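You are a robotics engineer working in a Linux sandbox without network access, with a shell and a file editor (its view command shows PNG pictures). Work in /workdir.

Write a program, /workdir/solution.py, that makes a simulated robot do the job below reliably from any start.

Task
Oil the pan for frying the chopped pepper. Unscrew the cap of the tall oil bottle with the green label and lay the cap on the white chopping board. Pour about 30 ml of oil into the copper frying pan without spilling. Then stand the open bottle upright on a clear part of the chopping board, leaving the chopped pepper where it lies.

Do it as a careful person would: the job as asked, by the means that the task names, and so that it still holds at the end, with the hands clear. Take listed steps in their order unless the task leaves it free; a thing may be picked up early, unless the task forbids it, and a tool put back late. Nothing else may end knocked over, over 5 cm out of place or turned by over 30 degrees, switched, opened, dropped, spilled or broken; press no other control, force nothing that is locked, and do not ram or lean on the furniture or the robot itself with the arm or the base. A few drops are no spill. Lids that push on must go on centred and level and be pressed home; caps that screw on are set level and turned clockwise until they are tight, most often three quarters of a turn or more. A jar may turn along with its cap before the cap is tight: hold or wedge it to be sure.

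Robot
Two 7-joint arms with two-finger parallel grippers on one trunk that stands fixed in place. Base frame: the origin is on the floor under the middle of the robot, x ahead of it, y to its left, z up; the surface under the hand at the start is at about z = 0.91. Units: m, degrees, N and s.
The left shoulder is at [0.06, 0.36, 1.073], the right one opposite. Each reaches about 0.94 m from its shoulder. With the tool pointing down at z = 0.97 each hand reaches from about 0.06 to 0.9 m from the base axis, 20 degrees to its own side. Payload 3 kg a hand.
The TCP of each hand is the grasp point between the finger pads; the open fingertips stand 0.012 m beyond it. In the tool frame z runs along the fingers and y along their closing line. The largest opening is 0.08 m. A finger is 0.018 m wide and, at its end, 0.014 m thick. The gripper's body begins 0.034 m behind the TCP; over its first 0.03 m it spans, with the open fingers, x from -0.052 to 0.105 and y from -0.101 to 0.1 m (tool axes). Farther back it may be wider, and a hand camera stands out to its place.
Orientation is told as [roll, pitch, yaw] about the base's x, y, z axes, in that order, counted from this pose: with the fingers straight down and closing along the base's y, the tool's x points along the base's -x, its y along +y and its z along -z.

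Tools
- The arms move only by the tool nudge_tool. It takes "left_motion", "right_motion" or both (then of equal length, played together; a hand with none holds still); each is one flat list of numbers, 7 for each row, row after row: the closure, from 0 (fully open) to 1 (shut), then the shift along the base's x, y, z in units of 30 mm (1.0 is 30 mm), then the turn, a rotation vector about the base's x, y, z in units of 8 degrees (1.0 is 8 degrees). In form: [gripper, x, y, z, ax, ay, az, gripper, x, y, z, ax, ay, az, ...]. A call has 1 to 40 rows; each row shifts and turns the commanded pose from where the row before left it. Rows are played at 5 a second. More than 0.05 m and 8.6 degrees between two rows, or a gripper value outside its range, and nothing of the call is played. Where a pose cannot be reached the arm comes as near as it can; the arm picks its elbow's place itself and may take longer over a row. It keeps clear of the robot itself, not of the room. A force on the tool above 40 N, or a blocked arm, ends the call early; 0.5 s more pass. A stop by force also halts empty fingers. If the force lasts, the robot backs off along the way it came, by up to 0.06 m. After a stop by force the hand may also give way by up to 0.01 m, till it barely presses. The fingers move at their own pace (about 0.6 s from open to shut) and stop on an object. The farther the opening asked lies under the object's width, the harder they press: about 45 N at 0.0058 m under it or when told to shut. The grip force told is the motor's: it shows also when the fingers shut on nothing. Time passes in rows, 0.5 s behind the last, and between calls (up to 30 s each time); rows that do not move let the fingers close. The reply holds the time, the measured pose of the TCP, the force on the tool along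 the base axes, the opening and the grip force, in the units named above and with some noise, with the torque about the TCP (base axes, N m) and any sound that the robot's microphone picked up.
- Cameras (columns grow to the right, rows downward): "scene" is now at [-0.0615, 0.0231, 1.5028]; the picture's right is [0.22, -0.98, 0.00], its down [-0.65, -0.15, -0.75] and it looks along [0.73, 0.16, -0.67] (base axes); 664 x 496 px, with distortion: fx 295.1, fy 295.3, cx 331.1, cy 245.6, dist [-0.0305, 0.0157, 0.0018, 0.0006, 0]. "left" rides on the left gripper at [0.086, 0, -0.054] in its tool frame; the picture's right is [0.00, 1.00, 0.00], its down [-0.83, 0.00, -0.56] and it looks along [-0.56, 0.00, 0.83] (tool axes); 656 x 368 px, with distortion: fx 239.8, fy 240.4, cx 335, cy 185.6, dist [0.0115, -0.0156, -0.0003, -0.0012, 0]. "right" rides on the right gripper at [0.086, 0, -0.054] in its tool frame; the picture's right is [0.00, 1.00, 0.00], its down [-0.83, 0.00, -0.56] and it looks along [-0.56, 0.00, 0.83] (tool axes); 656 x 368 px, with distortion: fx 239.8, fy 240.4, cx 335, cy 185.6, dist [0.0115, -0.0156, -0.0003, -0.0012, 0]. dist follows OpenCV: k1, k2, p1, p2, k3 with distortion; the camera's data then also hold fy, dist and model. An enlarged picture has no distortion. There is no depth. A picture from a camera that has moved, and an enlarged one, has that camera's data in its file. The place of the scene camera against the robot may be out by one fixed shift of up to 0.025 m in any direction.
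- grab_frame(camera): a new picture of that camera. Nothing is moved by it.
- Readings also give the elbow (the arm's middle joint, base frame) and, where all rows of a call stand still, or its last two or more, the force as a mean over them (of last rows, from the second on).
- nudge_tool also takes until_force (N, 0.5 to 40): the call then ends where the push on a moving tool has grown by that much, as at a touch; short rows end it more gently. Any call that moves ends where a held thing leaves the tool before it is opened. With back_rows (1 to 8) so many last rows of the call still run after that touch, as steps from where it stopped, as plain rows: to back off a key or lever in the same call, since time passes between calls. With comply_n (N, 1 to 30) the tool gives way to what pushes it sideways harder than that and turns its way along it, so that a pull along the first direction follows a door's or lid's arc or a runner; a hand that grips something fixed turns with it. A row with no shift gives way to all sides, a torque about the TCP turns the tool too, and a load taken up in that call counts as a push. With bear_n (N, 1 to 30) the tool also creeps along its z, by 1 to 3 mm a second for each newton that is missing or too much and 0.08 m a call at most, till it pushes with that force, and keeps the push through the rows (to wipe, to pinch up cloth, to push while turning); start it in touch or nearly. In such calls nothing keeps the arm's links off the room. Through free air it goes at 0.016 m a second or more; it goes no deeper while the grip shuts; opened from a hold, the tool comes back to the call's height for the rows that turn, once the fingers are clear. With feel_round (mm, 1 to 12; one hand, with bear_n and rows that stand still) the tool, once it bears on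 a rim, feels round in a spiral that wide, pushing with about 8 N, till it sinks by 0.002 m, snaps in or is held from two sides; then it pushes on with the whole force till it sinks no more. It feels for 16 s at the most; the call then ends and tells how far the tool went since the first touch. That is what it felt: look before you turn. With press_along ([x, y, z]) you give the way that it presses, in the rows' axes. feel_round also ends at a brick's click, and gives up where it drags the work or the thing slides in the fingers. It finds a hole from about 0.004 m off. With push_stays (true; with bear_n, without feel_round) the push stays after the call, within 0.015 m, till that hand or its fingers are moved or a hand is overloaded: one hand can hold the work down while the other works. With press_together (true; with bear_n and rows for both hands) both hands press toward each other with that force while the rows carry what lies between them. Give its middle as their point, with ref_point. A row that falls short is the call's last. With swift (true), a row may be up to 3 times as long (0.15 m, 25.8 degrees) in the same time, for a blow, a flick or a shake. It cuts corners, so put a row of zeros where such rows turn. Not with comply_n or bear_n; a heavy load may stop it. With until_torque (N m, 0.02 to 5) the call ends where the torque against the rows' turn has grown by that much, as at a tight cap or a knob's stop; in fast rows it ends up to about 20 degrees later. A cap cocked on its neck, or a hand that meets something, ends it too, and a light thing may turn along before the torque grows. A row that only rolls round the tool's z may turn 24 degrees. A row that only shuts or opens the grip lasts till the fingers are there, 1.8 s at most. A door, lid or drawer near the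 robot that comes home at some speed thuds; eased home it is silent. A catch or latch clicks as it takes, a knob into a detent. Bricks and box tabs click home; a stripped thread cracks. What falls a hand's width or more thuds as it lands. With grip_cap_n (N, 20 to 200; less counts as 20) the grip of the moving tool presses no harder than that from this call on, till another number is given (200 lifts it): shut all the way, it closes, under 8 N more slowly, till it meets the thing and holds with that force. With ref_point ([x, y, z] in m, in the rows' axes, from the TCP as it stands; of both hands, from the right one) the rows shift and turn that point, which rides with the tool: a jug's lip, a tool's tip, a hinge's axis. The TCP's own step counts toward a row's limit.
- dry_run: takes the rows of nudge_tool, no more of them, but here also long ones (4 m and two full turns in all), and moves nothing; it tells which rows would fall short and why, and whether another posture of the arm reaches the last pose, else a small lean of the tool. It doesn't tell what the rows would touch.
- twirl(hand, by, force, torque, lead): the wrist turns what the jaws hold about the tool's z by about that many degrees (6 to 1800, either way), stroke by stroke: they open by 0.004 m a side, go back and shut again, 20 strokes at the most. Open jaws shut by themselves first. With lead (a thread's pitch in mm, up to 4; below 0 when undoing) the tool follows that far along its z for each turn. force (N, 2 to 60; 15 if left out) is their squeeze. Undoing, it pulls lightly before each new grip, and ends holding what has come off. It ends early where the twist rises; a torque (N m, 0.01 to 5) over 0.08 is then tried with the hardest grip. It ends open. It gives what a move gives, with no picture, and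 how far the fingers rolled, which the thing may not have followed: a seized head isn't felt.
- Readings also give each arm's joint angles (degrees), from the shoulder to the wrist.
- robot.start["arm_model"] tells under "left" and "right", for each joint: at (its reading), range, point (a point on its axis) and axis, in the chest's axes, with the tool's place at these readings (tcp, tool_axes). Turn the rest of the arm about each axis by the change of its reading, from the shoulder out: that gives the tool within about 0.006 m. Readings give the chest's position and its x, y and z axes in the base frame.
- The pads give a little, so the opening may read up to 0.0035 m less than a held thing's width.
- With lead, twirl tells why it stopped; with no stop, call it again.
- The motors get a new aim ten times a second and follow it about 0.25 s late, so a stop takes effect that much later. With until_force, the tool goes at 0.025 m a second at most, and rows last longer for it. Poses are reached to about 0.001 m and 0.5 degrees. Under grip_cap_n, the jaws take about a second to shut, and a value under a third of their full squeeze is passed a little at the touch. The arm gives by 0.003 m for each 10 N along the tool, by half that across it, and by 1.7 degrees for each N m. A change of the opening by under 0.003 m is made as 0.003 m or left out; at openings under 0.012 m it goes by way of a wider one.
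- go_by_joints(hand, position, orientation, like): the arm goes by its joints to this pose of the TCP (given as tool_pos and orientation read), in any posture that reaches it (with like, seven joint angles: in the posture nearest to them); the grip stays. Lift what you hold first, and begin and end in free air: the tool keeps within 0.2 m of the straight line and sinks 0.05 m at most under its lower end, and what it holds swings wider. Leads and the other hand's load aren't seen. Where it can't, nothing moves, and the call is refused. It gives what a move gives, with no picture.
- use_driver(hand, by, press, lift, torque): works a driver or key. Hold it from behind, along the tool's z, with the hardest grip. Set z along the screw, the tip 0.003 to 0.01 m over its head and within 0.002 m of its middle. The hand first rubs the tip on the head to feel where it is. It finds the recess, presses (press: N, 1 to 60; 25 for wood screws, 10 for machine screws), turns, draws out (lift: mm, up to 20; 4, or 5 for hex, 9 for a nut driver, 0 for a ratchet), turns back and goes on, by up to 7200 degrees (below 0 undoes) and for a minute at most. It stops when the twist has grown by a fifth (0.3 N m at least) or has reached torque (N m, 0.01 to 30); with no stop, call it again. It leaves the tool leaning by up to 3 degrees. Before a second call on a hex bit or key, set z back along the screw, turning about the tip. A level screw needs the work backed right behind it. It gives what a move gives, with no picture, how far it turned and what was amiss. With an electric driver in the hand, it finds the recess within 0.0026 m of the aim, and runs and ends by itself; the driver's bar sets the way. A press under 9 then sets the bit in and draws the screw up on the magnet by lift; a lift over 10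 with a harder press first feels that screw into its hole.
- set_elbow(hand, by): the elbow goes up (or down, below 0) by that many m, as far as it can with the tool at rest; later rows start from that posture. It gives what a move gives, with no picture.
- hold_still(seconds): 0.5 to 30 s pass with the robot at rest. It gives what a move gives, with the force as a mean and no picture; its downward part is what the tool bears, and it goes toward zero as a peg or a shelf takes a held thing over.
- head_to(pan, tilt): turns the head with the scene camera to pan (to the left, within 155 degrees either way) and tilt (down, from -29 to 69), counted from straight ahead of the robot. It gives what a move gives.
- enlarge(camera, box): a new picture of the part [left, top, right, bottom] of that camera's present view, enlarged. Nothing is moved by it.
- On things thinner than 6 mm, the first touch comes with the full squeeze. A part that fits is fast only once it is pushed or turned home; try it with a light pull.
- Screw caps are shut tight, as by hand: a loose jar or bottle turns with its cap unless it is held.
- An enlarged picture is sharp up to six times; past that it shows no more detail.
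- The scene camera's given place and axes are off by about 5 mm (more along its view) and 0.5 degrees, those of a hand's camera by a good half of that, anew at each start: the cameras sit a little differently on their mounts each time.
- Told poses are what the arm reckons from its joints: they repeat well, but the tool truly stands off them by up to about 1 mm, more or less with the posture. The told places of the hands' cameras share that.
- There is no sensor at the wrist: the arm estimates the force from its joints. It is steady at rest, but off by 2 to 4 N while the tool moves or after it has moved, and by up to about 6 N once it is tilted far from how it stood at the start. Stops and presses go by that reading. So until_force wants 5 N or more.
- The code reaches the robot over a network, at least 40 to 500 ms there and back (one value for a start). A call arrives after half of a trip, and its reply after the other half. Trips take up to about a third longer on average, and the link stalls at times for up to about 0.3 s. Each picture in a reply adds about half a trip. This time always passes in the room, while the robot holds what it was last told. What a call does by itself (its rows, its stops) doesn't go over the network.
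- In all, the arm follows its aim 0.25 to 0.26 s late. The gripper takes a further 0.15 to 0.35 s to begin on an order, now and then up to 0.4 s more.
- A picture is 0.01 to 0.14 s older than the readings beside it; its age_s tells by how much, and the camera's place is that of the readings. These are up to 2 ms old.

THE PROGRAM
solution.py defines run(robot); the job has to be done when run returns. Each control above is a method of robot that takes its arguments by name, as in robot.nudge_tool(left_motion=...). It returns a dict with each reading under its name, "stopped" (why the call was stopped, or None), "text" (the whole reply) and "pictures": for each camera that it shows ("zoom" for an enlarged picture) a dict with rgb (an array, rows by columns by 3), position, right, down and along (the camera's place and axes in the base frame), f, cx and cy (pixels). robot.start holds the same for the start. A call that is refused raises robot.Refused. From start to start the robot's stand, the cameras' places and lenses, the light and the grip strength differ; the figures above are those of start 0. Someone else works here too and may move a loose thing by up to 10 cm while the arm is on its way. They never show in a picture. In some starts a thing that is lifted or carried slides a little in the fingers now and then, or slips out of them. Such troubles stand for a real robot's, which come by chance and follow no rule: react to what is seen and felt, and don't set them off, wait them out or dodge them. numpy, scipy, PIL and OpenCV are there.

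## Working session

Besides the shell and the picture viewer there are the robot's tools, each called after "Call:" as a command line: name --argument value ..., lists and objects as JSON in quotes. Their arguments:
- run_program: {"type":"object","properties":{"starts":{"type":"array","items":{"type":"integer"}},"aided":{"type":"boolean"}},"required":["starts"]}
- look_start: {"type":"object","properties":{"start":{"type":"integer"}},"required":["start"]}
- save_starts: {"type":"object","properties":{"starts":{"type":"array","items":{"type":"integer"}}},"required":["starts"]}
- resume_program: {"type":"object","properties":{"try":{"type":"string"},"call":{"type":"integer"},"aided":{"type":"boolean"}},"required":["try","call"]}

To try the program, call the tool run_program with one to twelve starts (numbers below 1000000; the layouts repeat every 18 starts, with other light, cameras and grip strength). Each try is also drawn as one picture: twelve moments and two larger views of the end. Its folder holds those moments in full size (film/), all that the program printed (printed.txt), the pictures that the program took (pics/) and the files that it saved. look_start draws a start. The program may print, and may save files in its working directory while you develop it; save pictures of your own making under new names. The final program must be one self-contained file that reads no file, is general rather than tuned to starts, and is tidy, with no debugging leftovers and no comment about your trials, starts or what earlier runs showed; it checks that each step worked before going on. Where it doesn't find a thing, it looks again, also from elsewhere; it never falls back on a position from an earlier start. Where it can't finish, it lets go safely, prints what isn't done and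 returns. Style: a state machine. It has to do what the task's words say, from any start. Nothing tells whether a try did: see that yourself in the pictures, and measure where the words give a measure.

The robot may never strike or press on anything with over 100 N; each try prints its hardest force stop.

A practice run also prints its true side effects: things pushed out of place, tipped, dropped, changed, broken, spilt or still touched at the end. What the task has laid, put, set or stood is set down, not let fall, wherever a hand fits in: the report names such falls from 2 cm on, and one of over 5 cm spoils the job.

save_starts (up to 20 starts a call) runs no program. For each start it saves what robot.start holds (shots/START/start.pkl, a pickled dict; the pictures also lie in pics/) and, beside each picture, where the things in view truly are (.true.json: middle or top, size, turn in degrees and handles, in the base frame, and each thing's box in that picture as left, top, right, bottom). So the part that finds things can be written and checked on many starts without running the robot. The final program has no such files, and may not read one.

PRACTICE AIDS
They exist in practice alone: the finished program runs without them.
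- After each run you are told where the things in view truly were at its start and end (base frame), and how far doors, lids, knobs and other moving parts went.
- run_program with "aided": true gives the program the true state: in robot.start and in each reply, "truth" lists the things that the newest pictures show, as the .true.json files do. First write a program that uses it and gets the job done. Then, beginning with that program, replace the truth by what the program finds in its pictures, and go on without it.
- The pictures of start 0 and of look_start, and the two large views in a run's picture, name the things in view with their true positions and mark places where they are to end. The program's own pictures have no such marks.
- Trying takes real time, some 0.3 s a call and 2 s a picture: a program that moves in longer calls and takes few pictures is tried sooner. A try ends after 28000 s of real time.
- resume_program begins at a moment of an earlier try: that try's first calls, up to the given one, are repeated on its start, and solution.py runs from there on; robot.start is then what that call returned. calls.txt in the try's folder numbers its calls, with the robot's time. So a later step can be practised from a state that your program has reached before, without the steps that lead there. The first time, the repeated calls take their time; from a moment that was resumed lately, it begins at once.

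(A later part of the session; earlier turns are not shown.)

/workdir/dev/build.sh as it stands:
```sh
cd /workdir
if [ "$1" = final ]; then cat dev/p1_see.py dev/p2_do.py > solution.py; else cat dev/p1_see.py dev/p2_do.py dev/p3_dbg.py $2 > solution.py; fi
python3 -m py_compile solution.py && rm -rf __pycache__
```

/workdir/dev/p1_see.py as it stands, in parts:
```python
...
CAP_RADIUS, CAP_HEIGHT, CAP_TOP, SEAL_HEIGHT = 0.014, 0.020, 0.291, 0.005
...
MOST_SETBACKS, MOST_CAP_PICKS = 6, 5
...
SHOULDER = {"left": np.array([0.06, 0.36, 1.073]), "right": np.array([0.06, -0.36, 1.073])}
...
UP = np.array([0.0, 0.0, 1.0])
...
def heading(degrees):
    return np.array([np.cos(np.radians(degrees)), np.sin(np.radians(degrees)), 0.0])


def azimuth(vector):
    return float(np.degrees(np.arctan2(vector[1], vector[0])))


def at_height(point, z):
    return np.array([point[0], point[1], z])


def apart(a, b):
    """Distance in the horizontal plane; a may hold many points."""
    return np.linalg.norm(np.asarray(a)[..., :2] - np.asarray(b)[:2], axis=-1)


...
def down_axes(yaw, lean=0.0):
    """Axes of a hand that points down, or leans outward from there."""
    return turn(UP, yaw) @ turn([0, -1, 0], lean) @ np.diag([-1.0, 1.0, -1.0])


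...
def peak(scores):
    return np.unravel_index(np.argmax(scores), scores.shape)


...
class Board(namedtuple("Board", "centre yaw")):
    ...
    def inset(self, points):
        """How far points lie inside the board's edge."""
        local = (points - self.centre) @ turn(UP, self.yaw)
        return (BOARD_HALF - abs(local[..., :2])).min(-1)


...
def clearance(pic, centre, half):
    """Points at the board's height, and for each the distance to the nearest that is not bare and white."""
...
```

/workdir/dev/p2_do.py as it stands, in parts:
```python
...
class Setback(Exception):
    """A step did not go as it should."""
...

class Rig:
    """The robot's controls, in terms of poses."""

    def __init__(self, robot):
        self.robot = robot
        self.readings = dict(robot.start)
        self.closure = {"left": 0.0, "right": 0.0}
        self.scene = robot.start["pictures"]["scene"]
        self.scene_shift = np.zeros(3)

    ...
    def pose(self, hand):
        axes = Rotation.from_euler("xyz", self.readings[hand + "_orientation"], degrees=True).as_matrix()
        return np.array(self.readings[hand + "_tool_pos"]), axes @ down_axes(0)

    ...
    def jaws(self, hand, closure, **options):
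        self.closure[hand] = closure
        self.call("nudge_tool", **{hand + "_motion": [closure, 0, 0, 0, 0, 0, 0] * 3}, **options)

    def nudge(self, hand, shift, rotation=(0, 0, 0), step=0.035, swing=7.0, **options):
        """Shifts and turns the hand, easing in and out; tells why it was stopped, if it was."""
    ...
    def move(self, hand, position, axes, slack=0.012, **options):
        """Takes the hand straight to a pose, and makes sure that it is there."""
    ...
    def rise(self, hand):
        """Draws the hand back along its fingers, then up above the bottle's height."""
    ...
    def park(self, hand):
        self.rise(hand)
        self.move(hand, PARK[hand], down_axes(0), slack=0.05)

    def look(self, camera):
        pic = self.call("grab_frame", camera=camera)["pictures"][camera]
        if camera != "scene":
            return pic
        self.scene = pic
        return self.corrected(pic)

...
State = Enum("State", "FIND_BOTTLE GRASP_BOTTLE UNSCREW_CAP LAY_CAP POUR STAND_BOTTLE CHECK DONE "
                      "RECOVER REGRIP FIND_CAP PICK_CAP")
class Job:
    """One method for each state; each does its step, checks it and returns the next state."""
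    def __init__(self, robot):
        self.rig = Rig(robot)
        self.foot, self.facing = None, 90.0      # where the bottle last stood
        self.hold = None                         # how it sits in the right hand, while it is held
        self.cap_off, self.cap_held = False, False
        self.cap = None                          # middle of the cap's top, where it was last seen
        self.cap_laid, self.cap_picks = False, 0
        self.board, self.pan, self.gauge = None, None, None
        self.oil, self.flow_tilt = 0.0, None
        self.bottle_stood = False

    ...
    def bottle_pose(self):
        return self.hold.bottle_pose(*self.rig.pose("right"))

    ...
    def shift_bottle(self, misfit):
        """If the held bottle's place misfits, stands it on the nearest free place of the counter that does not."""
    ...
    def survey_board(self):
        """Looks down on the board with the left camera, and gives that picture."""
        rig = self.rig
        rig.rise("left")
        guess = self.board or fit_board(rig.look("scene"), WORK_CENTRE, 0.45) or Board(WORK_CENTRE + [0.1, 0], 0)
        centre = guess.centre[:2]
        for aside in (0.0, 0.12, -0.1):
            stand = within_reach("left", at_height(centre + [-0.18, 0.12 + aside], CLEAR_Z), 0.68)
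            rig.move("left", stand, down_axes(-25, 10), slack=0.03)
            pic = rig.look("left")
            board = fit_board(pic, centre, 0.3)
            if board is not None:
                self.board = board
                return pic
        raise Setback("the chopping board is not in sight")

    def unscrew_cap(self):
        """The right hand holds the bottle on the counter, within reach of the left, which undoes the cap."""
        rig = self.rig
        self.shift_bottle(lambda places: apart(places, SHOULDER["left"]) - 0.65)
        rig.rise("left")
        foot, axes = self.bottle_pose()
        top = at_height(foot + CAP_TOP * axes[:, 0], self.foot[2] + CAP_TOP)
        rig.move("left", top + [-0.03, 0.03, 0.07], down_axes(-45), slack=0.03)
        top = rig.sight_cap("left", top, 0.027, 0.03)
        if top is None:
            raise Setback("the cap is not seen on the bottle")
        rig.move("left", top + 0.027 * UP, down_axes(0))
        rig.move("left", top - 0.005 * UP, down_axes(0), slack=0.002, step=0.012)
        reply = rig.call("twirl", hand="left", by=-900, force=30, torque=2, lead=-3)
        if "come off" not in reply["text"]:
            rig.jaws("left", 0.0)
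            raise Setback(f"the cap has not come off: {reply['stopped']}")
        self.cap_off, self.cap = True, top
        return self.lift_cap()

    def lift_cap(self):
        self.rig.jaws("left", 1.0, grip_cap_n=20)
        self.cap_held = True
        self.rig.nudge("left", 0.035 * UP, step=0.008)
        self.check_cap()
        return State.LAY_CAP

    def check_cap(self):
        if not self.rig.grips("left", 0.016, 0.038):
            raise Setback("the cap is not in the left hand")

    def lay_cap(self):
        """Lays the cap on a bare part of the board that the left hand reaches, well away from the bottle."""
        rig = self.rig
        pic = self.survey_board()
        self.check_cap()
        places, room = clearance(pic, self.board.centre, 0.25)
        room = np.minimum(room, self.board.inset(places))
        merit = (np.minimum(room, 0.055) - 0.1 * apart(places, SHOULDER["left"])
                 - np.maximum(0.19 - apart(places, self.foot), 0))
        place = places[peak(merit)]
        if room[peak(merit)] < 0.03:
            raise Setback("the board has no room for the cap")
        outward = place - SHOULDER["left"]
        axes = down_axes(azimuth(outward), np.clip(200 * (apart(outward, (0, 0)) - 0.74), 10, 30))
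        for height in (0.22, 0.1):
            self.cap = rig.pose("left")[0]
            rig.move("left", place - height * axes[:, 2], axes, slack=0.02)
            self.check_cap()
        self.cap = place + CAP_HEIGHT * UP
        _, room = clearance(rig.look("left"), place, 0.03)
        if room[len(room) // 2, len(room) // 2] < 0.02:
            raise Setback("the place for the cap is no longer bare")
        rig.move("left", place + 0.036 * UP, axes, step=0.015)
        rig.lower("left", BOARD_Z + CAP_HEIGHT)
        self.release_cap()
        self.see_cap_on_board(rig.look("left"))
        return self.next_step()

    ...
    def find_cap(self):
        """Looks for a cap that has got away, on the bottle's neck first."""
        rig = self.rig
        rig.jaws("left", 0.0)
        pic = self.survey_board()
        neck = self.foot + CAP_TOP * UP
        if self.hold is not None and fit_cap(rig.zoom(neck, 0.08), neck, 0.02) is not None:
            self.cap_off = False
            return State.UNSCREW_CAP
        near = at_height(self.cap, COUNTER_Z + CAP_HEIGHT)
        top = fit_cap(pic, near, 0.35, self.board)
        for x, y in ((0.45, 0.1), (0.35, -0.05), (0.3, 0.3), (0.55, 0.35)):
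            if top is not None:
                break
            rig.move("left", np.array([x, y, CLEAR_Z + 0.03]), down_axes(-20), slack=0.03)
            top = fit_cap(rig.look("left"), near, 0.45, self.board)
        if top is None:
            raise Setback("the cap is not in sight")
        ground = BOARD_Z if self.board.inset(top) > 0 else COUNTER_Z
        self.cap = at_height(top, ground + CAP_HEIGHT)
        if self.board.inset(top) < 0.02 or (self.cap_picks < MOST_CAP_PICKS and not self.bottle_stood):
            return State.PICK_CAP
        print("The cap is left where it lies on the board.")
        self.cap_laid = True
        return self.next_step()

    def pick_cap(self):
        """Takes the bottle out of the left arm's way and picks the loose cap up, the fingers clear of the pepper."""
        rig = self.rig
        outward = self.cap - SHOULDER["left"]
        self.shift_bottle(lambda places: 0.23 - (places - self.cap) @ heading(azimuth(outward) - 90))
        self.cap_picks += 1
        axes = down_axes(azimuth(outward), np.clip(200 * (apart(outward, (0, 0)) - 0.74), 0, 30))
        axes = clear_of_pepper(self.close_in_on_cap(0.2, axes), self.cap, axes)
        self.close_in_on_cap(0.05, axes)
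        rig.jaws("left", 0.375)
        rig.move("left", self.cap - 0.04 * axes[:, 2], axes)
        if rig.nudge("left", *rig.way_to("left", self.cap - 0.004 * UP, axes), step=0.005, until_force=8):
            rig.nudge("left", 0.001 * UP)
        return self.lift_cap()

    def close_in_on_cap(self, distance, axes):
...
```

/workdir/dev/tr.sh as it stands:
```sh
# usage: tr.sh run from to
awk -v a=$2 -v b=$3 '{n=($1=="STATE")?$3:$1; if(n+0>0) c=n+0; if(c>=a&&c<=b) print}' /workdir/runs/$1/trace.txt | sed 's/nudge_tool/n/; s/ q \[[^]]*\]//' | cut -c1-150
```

View /tmp/m.png

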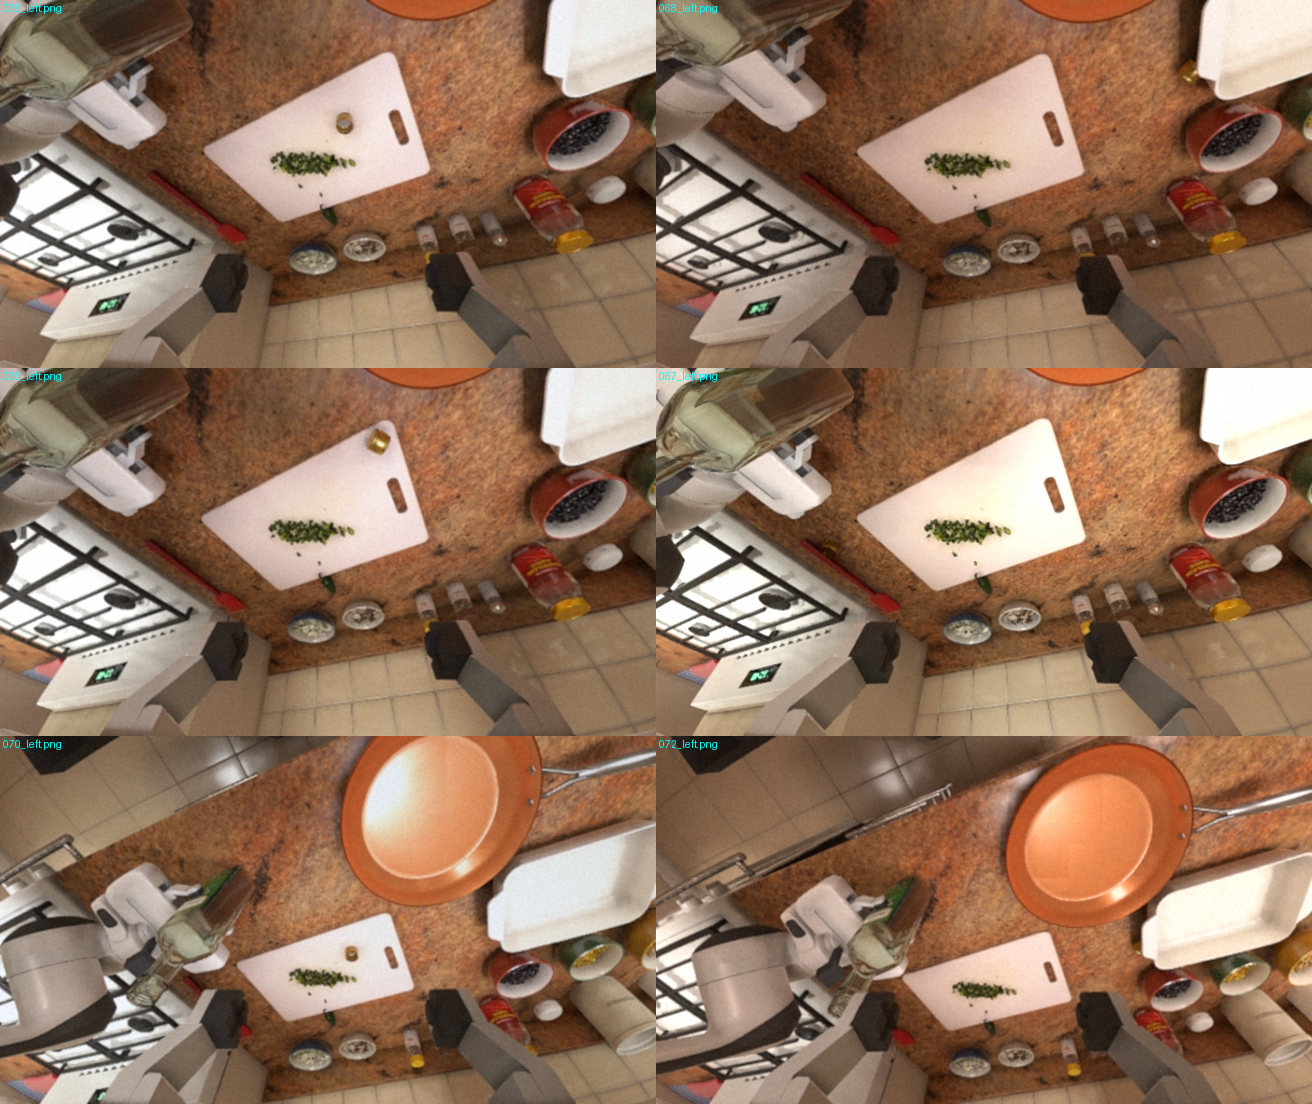

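```bash
cd /workdir; cp dev/p2_do.py /tmp/p2_before.py; python3 - <<'E'
p='dev/p2_do.py'; s=open(p).read()
def rep(a,b):
    global s
    assert s.count(a)==1, a
    s=s.replace(a,b)
rep('''        self.cap_laid, self.cap_picks = False, 0
''','''        self.cap_place = None                    # where it is to be laid
        self.cap_laid, self.cap_picks = False, 0
''')
rep('''    def unscrew_cap(self):
''','''    def choose_cap_place(self, pic):
        """Picks a bare part of the board that the left hand reaches, well away from the bottle."""
        places, room = clearance(pic, self.board.centre, 0.25)
        room = np.minimum(room, self.board.inset(places))
        merit = (np.minimum(room, 0.055) - 0.1 * apart(places, SHOULDER["left"])
                 - np.maximum(0.19 - apart(places, self.foot), 0))
        if room[peak(merit)] < 0.03:
            raise Setback("the board has no room for the cap")
        self.cap_place = places[peak(merit)]

    def unscrew_cap(self):
''')
rep('''        rig.rise("left")
        foot, axes = self.bottle_pose()
        top = at_height(foot + CAP_TOP''','''        self.choose_cap_place(self.survey_board())
        foot, axes = self.bottle_pose()
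        top = at_height(foot + CAP_TOP''')
rep('''        self.cap_off, self.cap = True, top
        return self.lift_cap()
''','''        self.cap_off, self.cap = True, top
        return self.lift_cap(0.035)
''')
rep('''    def lift_cap(self):
''','''    def lift_cap(self, height):
''')
rep('''self.rig.nudge("left", 0.035 * UP, step=0.008)''','''self.rig.nudge("left", height * UP, step=0.008)''')
a=s.index('        """Lays the cap on a bare part of the board that'); b=s.index('        self.cap = place + CAP_HEIGHT * UP')
s=s[:a]+'''        """Takes the cap the short way to its place, sees that this is still bare, and sets the cap down."""
        rig = self.rig
        if self.cap_place is None:
            self.choose_cap_place(self.survey_board())
        place, self.cap_place = self.cap_place, None
        axes = reaching_axes(place, 10)
        for height in (0.22, 0.1) if rig.pose("left")[0][2] > place[2] + 0.15 else (0.1,):
            self.cap = rig.pose("left")[0]
            rig.move("left", place - height * axes[:, 2], axes, slack=0.02)
            self.check_cap()
'''+s[b:]
rep('''        if self.board.inset(top) < 0.02 or (self.cap_picks < MOST_CAP_PICKS and not self.bottle_stood):
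            return State.PICK_CAP
''','''        if self.board.inset(top) < 0.02 or (self.cap_picks < MOST_CAP_PICKS and not self.bottle_stood):
            self.choose_cap_place(pic)
            return State.PICK_CAP
''')
rep('''        outward = self.cap - SHOULDER["left"]
        self.shift_bottle(lambda places: 0.23 - (places - self.cap) @ heading(azimuth(outward) - 90))
        self.cap_picks += 1
        axes = down_axes(azimuth(outward), np.clip(200 * (apart(outward, (0, 0)) - 0.74), 0, 30))
''','''        rightward = heading(azimuth(self.cap - SHOULDER["left"]) - 90)
        self.shift_bottle(lambda places: 0.23 - (places - self.cap) @ rightward)
        self.cap_picks += 1
        axes = reaching_axes(self.cap, 0)
''')
rep('''            rig.nudge("left", 0.001 * UP)
        return self.lift_cap()
''','''            rig.nudge("left", 0.001 * UP)
        return self.lift_cap(0.08)
''')
rep('''class Rig:
''','''def reaching_axes(point, least_lean):
    """Axes of the left hand at a point on the counter: the farther off it is, the more the hand leans outward."""
    lean = np.clip(200 * (apart(point, SHOULDER["left"]) - 0.74), least_lean, 30)
    return down_axes(azimuth(point - SHOULDER["left"]), lean)


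class Rig:
''')
open(p,'w').write(s)
E
diff /tmp/p2_before.py dev/p2_do.py; cat > dev/x_drop3.py <<'E'

class _Stop(Exception): pass
def _stop(s): s.rig.park("left"); s.rig.look("scene"); raise _Stop
Job.pour = _stop
_run2 = run
def run(robot):
    try: _run2(robot)
    except _Stop: print("reached POUR")
E
sh dev/build.sh dev dev/x_drop3.py
```

```text
14a15,20
> def reaching_axes(point, least_lean):
>     """Axes of the left hand at a point on the counter: the farther off it is, the more the hand leans outward."""
>     lean = np.clip(200 * (apart(point, SHOULDER["left"]) - 0.74), least_lean, 30)
>     return down_axes(azimuth(point - SHOULDER["left"]), lean)
> 
> 
152a159
>         self.cap_place = None                    # where it is to be laid
345a353,362
>     def choose_cap_place(self, pic):
>         """Picks a bare part of the board that the left hand reaches, well away from the bottle."""
>         places, room = clearance(pic, self.board.centre, 0.25)
>         room = np.minimum(room, self.board.inset(places))
>         merit = (np.minimum(room, 0.055) - 0.1 * apart(places, SHOULDER["left"])
>                  - np.maximum(0.19 - apart(places, self.foot), 0))
>         if room[peak(merit)] < 0.03:
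>             raise Setback("the board has no room for the cap")
>         self.cap_place = places[peak(merit)]
> 
350c367
<         rig.rise("left")
---
>         self.choose_cap_place(self.survey_board())
364c381
<         return self.lift_cap()
---
>         return self.lift_cap(0.035)
366c383
<     def lift_cap(self):
---
>     def lift_cap(self, height):
369c386
<         self.rig.nudge("left", 0.035 * UP, step=0.008)
---
>         self.rig.nudge("left", height * UP, step=0.008)
378c395
<         """Lays the cap on a bare part of the board that the left hand reaches, well away from the bottle."""
---
>         """Takes the cap the short way to its place, sees that this is still bare, and sets the cap down."""
380,391c397,401
<         pic = self.survey_board()
<         self.check_cap()
<         places, room = clearance(pic, self.board.centre, 0.25)
<         room = np.minimum(room, self.board.inset(places))
<         merit = (np.minimum(room, 0.055) - 0.1 * apart(places, SHOULDER["left"])
<                  - np.maximum(0.19 - apart(places, self.foot), 0))
<         place = places[peak(merit)]
<         if room[peak(merit)] < 0.03:
<             raise Setback("the board has no room for the cap")
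<         outward = place - SHOULDER["left"]
<         axes = down_axes(azimuth(outward), np.clip(200 * (apart(outward, (0, 0)) - 0.74), 10, 30))
<         for height in (0.22, 0.1):
---
>         if self.cap_place is None:
>             self.choose_cap_place(self.survey_board())
>         place, self.cap_place = self.cap_place, None
>         axes = reaching_axes(place, 10)
>         for height in (0.22, 0.1) if rig.pose("left")[0][2] > place[2] + 0.15 else (0.1,):
447a458
>             self.choose_cap_place(pic)
456,457c467,468
<         outward = self.cap - SHOULDER["left"]
<         self.shift_bottle(lambda places: 0.23 - (places - self.cap) @ heading(azimuth(outward) - 90))
---
>         rightward = heading(azimuth(self.cap - SHOULDER["left"]) - 90)
>         self.shift_bottle(lambda places: 0.23 - (places - self.cap) @ rightward)
459c470
<         axes = down_axes(azimuth(outward), np.clip(200 * (apart(outward, (0, 0)) - 0.74), 0, 30))
---
>         axes = reaching_axes(self.cap, 0)
466c477
<         return self.lift_cap()
---
>         return self.lift_cap(0.08)
```

Call:
run_program --starts '[4106,2001,3002,1]' --aided true

```text
start 4106: the program ran to its end; ended at 139 s after 66 calls; force stops 0; side effects: oil is still touched; picture: runs/053_start4106/film.png
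truly, at the start (base frame, m): olive oil bottle middle [0.575, -0.15, 1.054], turned -90.0 degrees; frying pan middle [0.555, 0.347, 0.953], turned -90.0 degrees; chopping board top [0.86, -0.07, 0.919], turned -88.0 degrees; lid middle [0.575, -0.15, 1.191], turned -90.0 degrees
truly, at the end (base frame, m): olive oil bottle middle [0.523, -0.095, 1.054], turned -90.0 degrees; frying pan middle [0.555, 0.347, 0.953], turned -90.0 degrees; chopping board top [0.86, -0.07, 0.919], turned -88.0 degrees; top drawer unit drawer middle [0.641, -0.119, 0.785], slid to 0.0 (shut 0.0, open 0.475); jalapeno piece middle [0.806, -0.11, 0.922], turned -85.0 degrees; jalapeno piece middle [0.806, -0.118, 0.922], turned -93.0 degrees; jalapeno piece middle [0.812, -0.13, 0.923], turned -91.0 degrees; jalapeno piece middle [0.816, -0.096, 0.928], turned -124.0 degrees; jalapeno piece middle [0.815, -0.113, 0.922], turned -88.0 degrees; jalapeno piece middle [0.817, -0.094, 0.922], turned -90.0 degrees; jalapeno piece middle [0.815, -0.138, 0.922], turned -91.0 degrees; jalapeno piece middle [0.821, -0.111, 0.928], turned -113.0 degrees; jalapeno piece middle [0.822, -0.103, 0.926], turned -79.0 degrees; jalapeno piece middle [0.821, -0.085, 0.922], turned -92.0 degrees; jalapeno piece middle [0.826, -0.087, 0.927], turned -87.0 degrees; jalapeno piece middle [0.826, -0.072, 0.922], turned -94.0 degrees
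truly, parts that move: top drawer unit drawer slides from 0 (shut) to 475 (open) mm: 0 at the start, 0 to 0 on the way, 0 at the end; second drawer unit drawer slides from 0 (shut) to 475 (open) mm: 0 at the start, 0 to 0 on the way, 0 at the end

reached POUR

start 2001: the program ran to its end; ended at 117 s after 64 calls; force stops 0; side effects: oil is still touched; picture: runs/053_start2001/film.png
truly, at the start (base frame, m): olive oil bottle middle [0.525, -0.15, 1.054], turned -90.0 degrees; frying pan middle [0.505, 0.347, 0.953], turned -90.0 degrees; chopping board top [0.81, -0.07, 0.919], turned -88.0 degrees; lid middle [0.525, -0.15, 1.191], turned -90.0 degrees
truly, at the end (base frame, m): olive oil bottle middle [0.49, -0.123, 1.056], turned -90.0 degrees; frying pan middle [0.505, 0.347, 0.953], turned -90.0 degrees; chopping board top [0.81, -0.07, 0.919], turned -88.0 degrees; top drawer unit drawer middle [0.591, -0.119, 0.785], slid to 0.0 (shut 0.0, open 0.475); jalapeno piece middle [0.756, -0.118, 0.922], turned -93.0 degrees; jalapeno piece middle [0.756, -0.11, 0.922], turned -85.0 degrees; jalapeno piece middle [0.761, -0.126, 0.921], turned -91.0 degrees; jalapeno piece middle [0.762, -0.13, 0.923], turned -91.0 degrees; jalapeno piece middle [0.765, -0.113, 0.922], turned -89.0 degrees; jalapeno piece middle [0.765, -0.138, 0.922], turned -91.0 degrees; jalapeno piece middle [0.766, -0.096, 0.928], turned -124.0 degrees; jalapeno piece middle [0.767, -0.094, 0.922], turned -90.0 degrees; jalapeno piece middle [0.771, -0.111, 0.928], turned -113.0 degrees; jalapeno piece middle [0.772, -0.118, 0.921], turned -93.0 degrees; jalapeno piece middle [0.772, -0.103, 0.926], turned -79.0 degrees; jalapeno piece middle [0.774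, -0.12, 0.926], turned -82.0 degrees
truly, parts that move: top drawer unit drawer slides from 0 (shut) to 475 (open) mm: 0 at the start, 0 to 0 on the way, 0 at the end; second drawer unit drawer slides from 0 (shut) to 475 (open) mm: 0 at the start, 0 to 0 on the way, 0 at the end

reached POUR

start 3002: the program ran to its end; ended at 125 s after 64 calls; force stops 0; side effects: oil is still touched; picture: runs/053_start3002/film.png
truly, at the start (base frame, m): olive oil bottle middle [0.575, -0.15, 1.054], turned -90.0 degrees; frying pan middle [0.555, 0.347, 0.953], turned -90.0 degrees; chopping board top [0.86, -0.07, 0.919], turned -88.0 degrees; lid middle [0.575, -0.15, 1.191], turned -90.0 degrees
truly, at the end (base frame, m): olive oil bottle middle [0.53, -0.092, 1.055], turned -90.0 degrees; frying pan middle [0.555, 0.347, 0.953], turned -90.0 degrees; chopping board top [0.86, -0.07, 0.919], turned -88.0 degrees; top drawer unit drawer middle [0.641, -0.12, 0.785], slid to 0.0 (shut 0.0, open 0.475); jalapeno piece middle [0.806, -0.11, 0.922], turned -85.0 degrees; jalapeno piece middle [0.806, -0.118, 0.922], turned -93.0 degrees; jalapeno piece middle [0.816, -0.096, 0.928], turned -124.0 degrees; jalapeno piece middle [0.812, -0.131, 0.923], turned -91.0 degrees; jalapeno piece middle [0.815, -0.113, 0.922], turned -89.0 degrees; jalapeno piece middle [0.817, -0.095, 0.922], turned -90.0 degrees; jalapeno piece middle [0.815, -0.138, 0.922], turned -91.0 degrees; lid middle [0.771, 0.072, 0.929], turned -125.0 degrees; jalapeno piece middle [0.821, -0.111, 0.928], turned -113.0 degrees; jalapeno piece middle [0.821, -0.085, 0.922], turned -92.0 degrees; jalapeno piece middle [0.826, -0.087, 0.927], turned -87.0 degrees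; jalapeno piece middle [0.826, -0.073, 0.922], turned -94.0 degrees
truly, parts that move: top drawer unit drawer slides from 0 (shut) to 475 (open) mm: 0 at the start, 0 to 0 on the way, 0 at the end; second drawer unit drawer slides from 0 (shut) to 475 (open) mm: 0 at the start, 0 to 0 on the way, 0 at the end

reached POUR

start 1: the program ran to its end; ended at 114 s after 53 calls; force stops 0; side effects: oil is still touched; picture: runs/053_start1/film.png
truly, at the start (base frame, m): olive oil bottle middle [0.525, -0.1, 1.054], turned -90.0 degrees; frying pan middle [0.505, 0.397, 0.953], turned -90.0 degrees; chopping board top [0.81, -0.02, 0.919], turned -88.0 degrees; lid middle [0.525, -0.1, 1.191], turned -90.0 degrees
truly, at the end (base frame, m): olive oil bottle middle [0.522, -0.1, 1.054], turned -90.0 degrees; frying pan middle [0.505, 0.397, 0.953], turned -90.0 degrees; chopping board top [0.81, -0.02, 0.919], turned -88.0 degrees; top drawer unit drawer middle [0.591, -0.07, 0.785], slid to 0.0 (shut 0.0, open 0.475); jalapeno piece middle [0.756, -0.068, 0.922], turned -93.0 degrees; jalapeno piece middle [0.756, -0.06, 0.922], turned -85.0 degrees; jalapeno piece middle [0.761, -0.076, 0.921], turned -91.0 degrees; jalapeno piece middle [0.762, -0.081, 0.923], turned -91.0 degrees; jalapeno piece middle [0.765, -0.088, 0.922], turned -91.0 degrees; jalapeno piece middle [0.765, -0.063, 0.922], turned -89.0 degrees; jalapeno piece middle [0.766, -0.046, 0.928], turned -124.0 degrees; jalapeno piece middle [0.771, -0.061, 0.928], turned -113.0 degrees; jalapeno piece middle [0.767, -0.045, 0.922], turned -90.0 degrees; jalapeno piece middle [0.772, -0.068, 0.921], turned -93.0 degrees; jalapeno piece middle [0.774, -0.07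, 0.926], turned -82.0 degrees; jalapeno piece middle [0.772, -0.053, 0.926], turned -79.0 degrees
truly, parts that move: top drawer unit drawer slides from 0 (shut) to 475 (open) mm: 0 at the start, 0 to 0 on the way, 0 at the end

reached POUR
```

```bash
cd /workdir; sh dev/tr.sh 053_start4106 36 66; cat > dev/x_drop4.py <<'E'

class _Stop(Exception): pass
_cc = Job.check_cap; _K = [0]
def _drop(s):
    _K[0] += 1
    k = int(abs(s.rig.robot.start["left_tool_pos"][0]) * 1e4) % 3
    if _K[0] in [(2, 4), (3, 4), (1,)][k]:
        if k == 2: s.rig.nudge("left", [0.09, 0.08, -0.04])
        print("DROP at", s.rig.pose("left")[0]); s.rig.jaws("left", 0.0); s.rig.jaws("left", 1.0)
    _cc(s)
Job.check_cap = _drop
def _stop(s): s.rig.park("left"); print("cap", s.cap, "foot", s.foot); raise _Stop
Job.pour = _stop
_run2 = run
def run(robot):
    try: _run2(robot)
    except _Stop: print("reached POUR")
E
sh dev/build.sh dev dev/x_drop4.py
```

```text
    36 fit_hold -> (0.118, 0.005, -0.066) s0.76
37 n 50.2 r [0.5232, -0.099, 1.0258] [-146.0, 90.0, 125.7] F [-1.9, 0.3, -5.9] w 0.0614 stopped in row 10 (right hand): the force on the tool changed 
    38 fit_hold -> (0.117, 0.005, -0.066) s0.74
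    39 fit_board -> ([ 0.866 -0.043  0.919], 1.745) s0.42
40 n 56.1 l [0.6793, 0.0805, 1.2694] [0.0, -10.0, -24.8] F [2.0, -0.1, -0.5] w 0.08 
    41 fit_board -> ([ 0.863 -0.046  0.919], 2.215) s0.67
    41 clearance -> (arr, arr) s0.67
42 n 59.6 l [0.4928, -0.0647, 1.2712] [0.1, 0.2, -45.3] F [0.4, 0.2, -0.2] w 0.08 
43 n 61.7 l [0.5231, -0.094, 1.228] [0.0, -0.2, -64.9] F [0.7, 0.6, -1.5] w 0.08 
    44 fit_cap -> [ 0.528 -0.098  1.201] s0.78
45 n 66.6 l [0.5236, -0.0942, 1.2278] [-0.2, -0.3, 34.9] F [1.8, 1.0, -0.6] w 0.08 
    46 fit_cap -> [ 0.525 -0.09   1.201] s0.78
47 n 69.5 l [0.5235, -0.0943, 1.228] [-0.1, 0.2, 0.1] F [1.8, 1.3, -2.0] w 0.08 
48 n 71.5 l [0.5239, -0.0953, 1.1956] [-0.1, 0.2, 0.2] F [1.4, 2.0, 0.1] w 0.08 
49 twirl 106.2 l [0.5238, -0.0951, 1.2055] [0.1, 0.0, 50.1] F [1.5, 0.5, -2.1] w 0.0315 it has come off its thread and is still held
50 n 107.7 l [0.5229, -0.0953, 1.2052] [0.1, 0.0, 50.1] F [2.0, 0.6, -1.9] w 0.0315 
51 n 110.2 l [0.5235, -0.0952, 1.24] [0.1, 0.0, 50.1] F [-0.4, 0.4, -1.1] w 0.0315 
STATE lay_cap 51
52 n 113.8 l [0.743, 0.0922, 1.1355] [-0.2, -9.9, -21.1] F [3.5, 1.9, 0.4] w 0.0315 
53 n 116.0 l [0.7631, 0.0843, 1.0182] [0.0, -10.1, -21.6] F [1.8, 1.2, -2.2] w 0.0315 
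    54 clearance -> (arr, arr) s0.78
55 n 118.9 l [0.7795, 0.0783, 0.9543] [0.1, -10.1, -21.6] F [1.6, 1.1, -1.1] w 0.0315 
56 n 121.8 l [0.7797, 0.0784, 0.9389] [0.0, -10.1, -21.6] F [2.2, 0.0, -0.7] w 0.0315 stopped in row 11 (left hand): the force on the tool changed by 
    57 cap_offset -> 0.002 s0.78
58 n 124.1 l [0.7798, 0.0784, 0.9388] [0.0, -10.1, -21.6] F [1.4, -0.2, -1.7] w 0.0596 
    59 cap_offset -> 0.001 s0.78
60 n 126.0 l [0.7798, 0.0784, 0.9388] [0.0, -10.1, -21.6] F [1.4, -0.2, -1.8] w 0.0596 
61 n 128.4 l [0.7661, 0.0836, 1.0174] [0.0, -10.1, -21.6] F [1.9, -0.1, 0.7] w 0.0596 
    62 fit_cap -> [0.782 0.079 0.939] s0.77
63 n 131.6 l [0.7494, 0.0902, 1.1358] [0.0, -10.1, -21.1] F [1.6, 0.0, -1.2] w 0.0796 
64 n 134.0 l [0.6934, 0.112, 1.2702] [0.0, -10.1, -21.6] F [0.7, 0.6, -2.3] w 0.0796 
65 n 138.4 l [0.3606, 0.4995, 1.3294] [-0.2, 0.2, -0.2] F [0.9, 2.1, 0.0] w 0.0796 
```

Call:
run_program --starts '[4,5,7,0,2,10,3,12]' --aided true

```text
start 4: the program ran to its end; ended at 205 s after 89 calls; force stops 0; side effects: oil is still touched; picture: runs/054_start4/film.png
truly, at the start (base frame, m): olive oil bottle middle [0.525, -0.1, 1.054], turned -90.0 degrees; frying pan middle [0.505, 0.397, 0.953], turned -90.0 degrees; chopping board top [0.81, -0.02, 0.919], turned -88.0 degrees; lid middle [0.525, -0.1, 1.191], turned -90.0 degrees
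truly, at the end (base frame, m): olive oil bottle middle [0.524, -0.101, 1.054], turned -90.0 degrees; frying pan middle [0.505, 0.397, 0.953], turned -90.0 degrees; chopping board top [0.81, -0.02, 0.919], turned -88.0 degrees; top drawer unit drawer middle [0.591, -0.07, 0.785], slid to 0.0 (shut 0.0, open 0.475); jalapeno piece middle [0.756, -0.068, 0.922], turned -93.0 degrees; jalapeno piece middle [0.756, -0.06, 0.922], turned -85.0 degrees; jalapeno piece middle [0.761, -0.076, 0.921], turned -91.0 degrees; jalapeno piece middle [0.762, -0.081, 0.923], turned -91.0 degrees; jalapeno piece middle [0.765, -0.088, 0.922], turned -91.0 degrees; jalapeno piece middle [0.765, -0.063, 0.922], turned -88.0 degrees; jalapeno piece middle [0.766, -0.046, 0.928], turned -124.0 degrees; jalapeno piece middle [0.771, -0.062, 0.928], turned -113.0 degrees; jalapeno piece middle [0.767, -0.045, 0.922], turned -90.0 degrees; jalapeno piece middle [0.772, -0.068, 0.921], turned -93.0 degrees; jalapeno piece middle [0.774, -0.07, 0.926], turned -82.0 degrees; jalapeno piece middle [0.772, -0.053, 0.925], turned -77.0 degrees
truly, parts that move: top drawer unit drawer slides from 0 (shut) to 475 (open) mm: 0 at the start, 0 to 0 on the way, 0 at the end
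DROP at [0.684 0.137 1.136]
SOUND 38 lay_cap heard: thud
at call 39 LAY_CAP: the cap is not in the left hand.
DROP at [0.706 0.077 1.017]
at call 59 LAY_CAP: the cap is not in the left hand.
cap [0.713 0.133 0.939] foot [ 0.524 -0.1    0.91 ]

reached POUR

start 5: the program ran to its end; ended at 212 s after 110 calls; force stops 0; side effects: oil is still touched; picture: runs/054_start5/film.png
truly, at the start (base frame, m): olive oil bottle middle [0.575, -0.15, 1.054], turned -90.0 degrees; frying pan middle [0.555, 0.347, 0.953], turned -90.0 degrees; chopping board top [0.86, -0.07, 0.919], turned -88.0 degrees; lid middle [0.575, -0.15, 1.191], turned -90.0 degrees
truly, at the end (base frame, m): olive oil bottle middle [0.523, -0.124, 1.054], turned -90.0 degrees; frying pan middle [0.555, 0.347, 0.953], turned -90.0 degrees; chopping board top [0.86, -0.07, 0.919], turned -88.0 degrees; top drawer unit drawer middle [0.641, -0.12, 0.785], slid to 0.0 (shut 0.0, open 0.475); jalapeno piece middle [0.806, -0.118, 0.922], turned -93.0 degrees; jalapeno piece middle [0.806, -0.11, 0.922], turned -85.0 degrees; jalapeno piece middle [0.811, -0.126, 0.921], turned -91.0 degrees; jalapeno piece middle [0.812, -0.131, 0.923], turned -91.0 degrees; jalapeno piece middle [0.815, -0.113, 0.922], turned -88.0 degrees; jalapeno piece middle [0.815, -0.138, 0.922], turned -91.0 degrees; jalapeno piece middle [0.816, -0.096, 0.928], turned -124.0 degrees; jalapeno piece middle [0.817, -0.095, 0.922], turned -90.0 degrees; jalapeno piece middle [0.821, -0.112, 0.928], turned -113.0 degrees; jalapeno piece middle [0.822, -0.118, 0.921], turned -93.0 degrees; jalapeno piece middle [0.822, -0.103, 0.925], turned -77.0 degrees; jalapeno piece middle [0.824, -0.12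, 0.926], turned -82.0 degrees
truly, parts that move: top drawer unit drawer slides from 0 (shut) to 475 (open) mm: 0 at the start, 0 to 0 on the way, 0 at the end; second drawer unit drawer slides from 0 (shut) to 475 (open) mm: 0 at the start, 0 to 0 on the way, 0 at the end
DROP at [0.735 0.087 1.136]
SOUND 51 lay_cap heard: thud
at call 52 LAY_CAP: the cap is not in the left hand.
DROP at [0.756 0.027 1.016]
SOUND 71 lay_cap heard: thud
at call 72 LAY_CAP: the cap is not in the left hand.
cap [0.764 0.083 0.939] foot [ 0.524 -0.124  0.91 ]

reached POUR

start 7: the program ran to its end; ended at 174 s after 89 calls; force stops 0; side effects: oil is still touched; picture: runs/054_start7/film.png
truly, at the start (base frame, m): olive oil bottle middle [0.525, -0.1, 1.054], turned -90.0 degrees; frying pan middle [0.505, 0.397, 0.953], turned -90.0 degrees; chopping board top [0.81, -0.02, 0.919], turned -88.0 degrees; lid middle [0.525, -0.1, 1.191], turned -90.0 degrees
truly, at the end (base frame, m): olive oil bottle middle [0.523, -0.1, 1.054], turned -90.0 degrees; frying pan middle [0.505, 0.397, 0.953], turned -90.0 degrees; chopping board top [0.81, -0.02, 0.919], turned -88.0 degrees; top drawer unit drawer middle [0.591, -0.07, 0.785], slid to 0.0 (shut 0.0, open 0.475); jalapeno piece middle [0.756, -0.068, 0.922], turned -93.0 degrees; jalapeno piece middle [0.756, -0.06, 0.922], turned -85.0 degrees; jalapeno piece middle [0.761, -0.076, 0.921], turned -91.0 degrees; jalapeno piece middle [0.762, -0.081, 0.923], turned -91.0 degrees; jalapeno piece middle [0.765, -0.088, 0.922], turned -91.0 degrees; jalapeno piece middle [0.765, -0.063, 0.922], turned -88.0 degrees; jalapeno piece middle [0.766, -0.046, 0.928], turned -124.0 degrees; jalapeno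 piece middle [0.771, -0.061, 0.928], turned -113.0 degrees; jalapeno piece middle [0.767, -0.045, 0.922], turned -90.0 degrees; jalapeno piece middle [0.772, -0.068, 0.921], turned -93.0 degrees; jalapeno piece middle [0.774, -0.07, 0.926], turned -82.0 degrees; jalapeno piece middle [0.772, -0.053, 0.926], turned -78.0 degrees
truly, parts that move: top drawer unit drawer slides from 0 (shut) to 475 (open) mm: 0 at the start, 0 to 0 on the way, 0 at the end
DROP at [0.71  0.13  1.018]
at call 40 LAY_CAP: the cap is not in the left hand.
DROP at [0.718 0.133 1.014]
at call 59 PICK_CAP: the cap is not in the left hand.
cap [0.729 0.061 0.939] foot [ 0.524 -0.099  0.91 ]

reached POUR

start 0: the program ran to its end; ended at 204 s after 100 calls; force stops 0; side effects: oil is still touched; picture: runs/054_start0/film.png
truly, at the start (base frame, m): olive oil bottle middle [0.525, -0.15, 1.054], turned -90.0 degrees; frying pan middle [0.505, 0.347, 0.953], turned -90.0 degrees; chopping board top [0.81, -0.07, 0.919], turned -88.0 degrees; lid middle [0.525, -0.15, 1.191], turned -90.0 degrees
truly, at the end (base frame, m): olive oil bottle middle [0.493, -0.124, 1.054], turned -90.0 degrees; frying pan middle [0.505, 0.347, 0.953], turned -90.0 degrees; chopping board top [0.81, -0.07, 0.919], turned -88.0 degrees; top drawer unit drawer middle [0.591, -0.12, 0.785], slid to 0.0 (shut 0.0, open 0.475); jalapeno piece middle [0.756, -0.118, 0.922], turned -93.0 degrees; jalapeno piece middle [0.756, -0.11, 0.922], turned -85.0 degrees; lid middle [0.73, 0.003, 0.929], turned -129.0 degrees; jalapeno piece middle [0.761, -0.126, 0.921], turned -91.0 degrees; jalapeno piece middle [0.762, -0.131, 0.923], turned -91.0 degrees; jalapeno piece middle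 [0.765, -0.113, 0.922], turned -88.0 degrees; jalapeno piece middle [0.765, -0.138, 0.922], turned -91.0 degrees; jalapeno piece middle [0.766, -0.096, 0.928], turned -124.0 degrees; jalapeno piece middle [0.767, -0.095, 0.922], turned -90.0 degrees; jalapeno piece middle [0.771, -0.112, 0.928], turned -113.0 degrees; jalapeno piece middle [0.772, -0.118, 0.921], turned -93.0 degrees; jalapeno piece middle [0.772, -0.103, 0.926], turned -78.0 degrees
truly, parts that move: top drawer unit drawer slides from 0 (shut) to 475 (open) mm: 0 at the start, 0 to 0 on the way, 0 at the end; second drawer unit drawer slides from 0 (shut) to 475 (open) mm: 0 at the start, 0 to 0 on the way, 0 at the end
DROP at [0.705 0.08  1.017]
at call 51 LAY_CAP: the cap is not in the left hand.
DROP at [0.703 0.08  1.014]
at call 70 PICK_CAP: the cap is not in the left hand.
cap [0.723 0.005 0.939] foot [ 0.493 -0.124  0.91 ]

reached POUR

start 2: the program ran to its end; ended at 172 s after 97 calls; force stops 0; side effects: oil is still touched; picture: runs/054_start2/film.png
truly, at the start (base frame, m): olive oil bottle middle [0.575, -0.15, 1.054], turned -90.0 degrees; frying pan middle [0.555, 0.347, 0.953], turned -90.0 degrees; chopping board top [0.86, -0.07, 0.919], turned -88.0 degrees; lid middle [0.575, -0.15, 1.191], turned -90.0 degrees
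truly, at the end (base frame, m): olive oil bottle middle [0.519, -0.216, 1.054], turned -89.0 degrees; frying pan middle [0.555, 0.347, 0.953], turned -90.0 degrees; chopping board top [0.86, -0.07, 0.919], turned -88.0 degrees; top drawer unit drawer middle [0.641, -0.119, 0.785], slid to 0.0 (shut 0.0, open 0.475); jalapeno piece middle [0.806, -0.118, 0.922], turned -93.0 degrees; jalapeno piece middle [0.812, -0.13, 0.923], turned -91.0 degrees; jalapeno piece middle [0.811, -0.126, 0.921], turned -91.0 degrees; jalapeno piece middle [0.815, -0.138, 0.922], turned -91.0 degrees; jalapeno piece middle [0.806, -0.11, 0.922], turned -85.0 degrees; jalapeno piece middle [0.815, -0.113, 0.922], turned -89.0 degrees; jalapeno piece middle [0.821, -0.111, 0.928], turned -113.0 degrees; jalapeno piece middle [0.822, -0.118, 0.921], turned -93.0 degrees; jalapeno piece middle [0.816, -0.096, 0.928], turned -124.0 degrees; jalapeno piece middle [0.824, -0.12, 0.926], turned -82.0 degrees; jalapeno piece middle [0.832, -0.145, 0.921], turned -98.0 degrees; jalapeno piece middle [0.817, -0.094, 0.922], turned -90.0 degrees
truly, parts that move: top drawer unit drawer slides from 0 (shut) to 475 (open) mm: 0 at the start, 0 to 0 on the way, 0 at the end; second drawer unit drawer slides from 0 (shut) to 475 (open) mm: 0 at the start, 0 to 0 on the way, 0 at the end
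DROP at [ 0.612 -0.016  1.2  ]
SOUND 51 unscrew_cap heard: thud
at call 52 UNSCREW_CAP: the cap is not in the left hand.
cap [0.771 0.069 0.939] foot [ 0.519 -0.213  0.91 ]

reached POUR

start 10: the program ran to its end; ended at 241 s after 160 calls; force stops 0; side effects: none; picture: runs/054_start10/film.png
truly, at the start (base frame, m): olive oil bottle middle [0.525, -0.1, 1.054], turned -90.0 degrees; frying pan middle [0.505, 0.397, 0.953], turned -90.0 degrees; chopping board top [0.81, -0.02, 0.919], turned -88.0 degrees; lid middle [0.525, -0.1, 1.191], turned -90.0 degrees
truly, at the end (base frame, m): olive oil bottle middle [0.494, -0.167, 1.054], turned -90.0 degrees; frying pan middle [0.505, 0.397, 0.953], turned -90.0 degrees; chopping board top [0.81, -0.02, 0.919], turned -88.0 degrees; front left burner cap middle [0.5, -0.598, 0.935], turned -90.0 degrees
truly, parts that move: top drawer unit drawer slides from 0 (shut) to 475 (open) mm: 0 at the start, 0 to 0 on the way, 0 at the end; second drawer unit drawer slides from 0 (shut) to 475 (open) mm: 0 at the start, 0 to 0 on the way, 0 at the end; gas range front left knob turns from 0 (shut) to 160 (open) degrees: 0 at the start, 0 to 0 on the way, 0 at the end; gas range back left knob turns from 0 (shut) to 160 (open) degrees: 0 at the start, 0 to 0 on the way, 0 at the end
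DROP at [ 0.614 -0.021  1.2  ]
SOUND 40 unscrew_cap heard: thud
at call 41 UNSCREW_CAP: the cap is not in the left hand.
at call 66 PICK_CAP: the cap is not where it was seen.
at call 80 PICK_CAP: the cap is not where it was seen.
at call 94 PICK_CAP: the cap is not where it was seen.
at call 108 PICK_CAP: the cap is not where it was seen.
at call 122 PICK_CAP: the cap is not where it was seen.
at call 134 PICK_CAP: the cap is not where it was seen.
at call 148 PICK_CAP: the cap is not where it was seen.
Not done: laying the cap on the board; pouring 30 ml (about 0 ml are in the pan); standing the bottle on the board.

start 3: the program ran to its end; ended at 390 s after 259 calls; force stops 0; side effects: none; picture: runs/054_start3/film.png
truly, at the start (base frame, m): olive oil bottle middle [0.525, -0.15, 1.054], turned -90.0 degrees; frying pan middle [0.505, 0.347, 0.953], turned -90.0 degrees; chopping board top [0.81, -0.07, 0.919], turned -88.0 degrees; lid middle [0.525, -0.15, 1.191], turned -90.0 degrees
truly, at the end (base frame, m): olive oil bottle middle [0.472, -0.217, 1.054], turned -89.0 degrees; frying pan middle [0.501, 0.305, 0.953], turned -96.0 degrees; chopping board top [0.81, -0.07, 0.919], turned -88.0 degrees; front left burner cap middle [0.5, -0.648, 0.935], turned -90.0 degrees
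truly, parts that move: top drawer unit drawer slides from 0 (shut) to 475 (open) mm: 0 at the start, 0 to 0 on the way, 0 at the end; gas range front left knob turns from 0 (shut) to 160 (open) degrees: 0 at the start, 0 to 0 on the way, 0 at the end; second drawer unit drawer slides from 0 (shut) to 475 (open) mm: 0 at the start, 0 to 0 on the way, 0 at the end; gas range back left knob turns from 0 (shut) to 160 (open) degrees: 0 at the start, 0 to 0 on the way, 0 at the end
DROP at [ 0.582 -0.047  1.2  ]
SOUND 49 unscrew_cap heard: thud
at call 50 UNSCREW_CAP: the cap is not in the left hand.
at call 65 FIND_CAP: the cap is not in sight.
at call 91 PICK_CAP: the cap is not where it was seen.
at call 107 FIND_CAP: the cap is not in sight.
at call 121 PICK_CAP: the cap is not where it was seen.
at call 137 PICK_CAP: the cap is not where it was seen.
at call 153 PICK_CAP: the cap is not where it was seen.
at call 177 PICK_CAP: the cap is not in the left hand.
at call 193 FIND_CAP: the cap is not in sight.
at call 207 FIND_CAP: the cap is not in sight.
at call 221 FIND_CAP: the cap is not in sight.
at call 235 FIND_CAP: the cap is not in sight.
at call 249 FIND_CAP: the cap is not in sight.
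Not done: laying the cap on the board; pouring 30 ml (about 0 ml are in the pan); standing the bottle on the board.

start 12: the program ran to its end; ended at 193 s after 117 calls; force stops 0; side effects: oil is still touched; picture: runs/054_start12/film.png
truly, at the start (base frame, m): olive oil bottle middle [0.525, -0.15, 1.054], turned -90.0 degrees; frying pan middle [0.505, 0.347, 0.953], turned -90.0 degrees; chopping board top [0.81, -0.07, 0.919], turned -88.0 degrees; lid middle [0.525, -0.15, 1.191], turned -90.0 degrees
truly, at the end (base frame, m): olive oil bottle middle [0.479, -0.305, 1.054], turned -89.0 degrees; frying pan middle [0.505, 0.347, 0.953], turned -90.0 degrees; chopping board top [0.81, -0.07, 0.919], turned -88.0 degrees; top drawer unit drawer middle [0.591, -0.119, 0.785], slid to 0.0 (shut 0.0, open 0.475); gas range front left knob middle [0.337, -0.553, 0.856], turned to 0.0 degrees (shut 0.0, open 160.0); jalapeno piece middle [0.765, -0.138, 0.922], turned -91.0 degrees; jalapeno piece middle [0.762, -0.13, 0.923], turned -91.0 degrees; jalapeno piece middle [0.756, -0.118, 0.922], turned -93.0 degrees; front left burner cap middle [0.5, -0.648, 0.935], turned -90.0 degrees; jalapeno piece middle [0.756, -0.11, 0.922], turned -85.0 degrees; jalapeno piece middle [0.782, -0.145, 0.921], turned -98.0 degrees; jalapeno piece middle [0.765, -0.113, 0.922], turned -89.0 degrees; jalapeno piece middle [0.774, -0.12, 0.926], turned -82.0 degrees; jalapeno piece middle [0.771, -0.111, 0.928], turned -113.0 degrees; jalapeno piece middle [0.78, -0.127, 0.922], turned -88.0 degrees; jalapeno piece middle [0.766, -0.096, 0.928], turned -124.0 degrees
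truly, parts that move: top drawer unit drawer slides from 0 (shut) to 475 (open) mm: 0 at the start, 0 to 0 on the way, 0 at the end; second drawer unit drawer slides from 0 (shut) to 475 (open) mm: 0 at the start, 0 to 0 on the way, 0 at the end; gas range front left knob turns from 0 (shut) to 160 (open) degrees: 0 at the start, 0 to 0 on the way, 0 at the end; gas range back left knob turns from 0 (shut) to 160 (open) degrees: 0 at the start, 0 to 0 on the way, 0 at the end
DROP at [ 0.581 -0.045  1.2  ]
SOUND 51 unscrew_cap heard: thud
at call 52 UNSCREW_CAP: the cap is not in the left hand.
at call 87 LAY_CAP: the left hand was stopped: stopped in row 7 (left hand): the held thing left the tool; the commanded pose is now the measured one.
cap [0.723 0.078 0.939] foot [ 0.479 -0.301  0.91 ]

reached POUR
```

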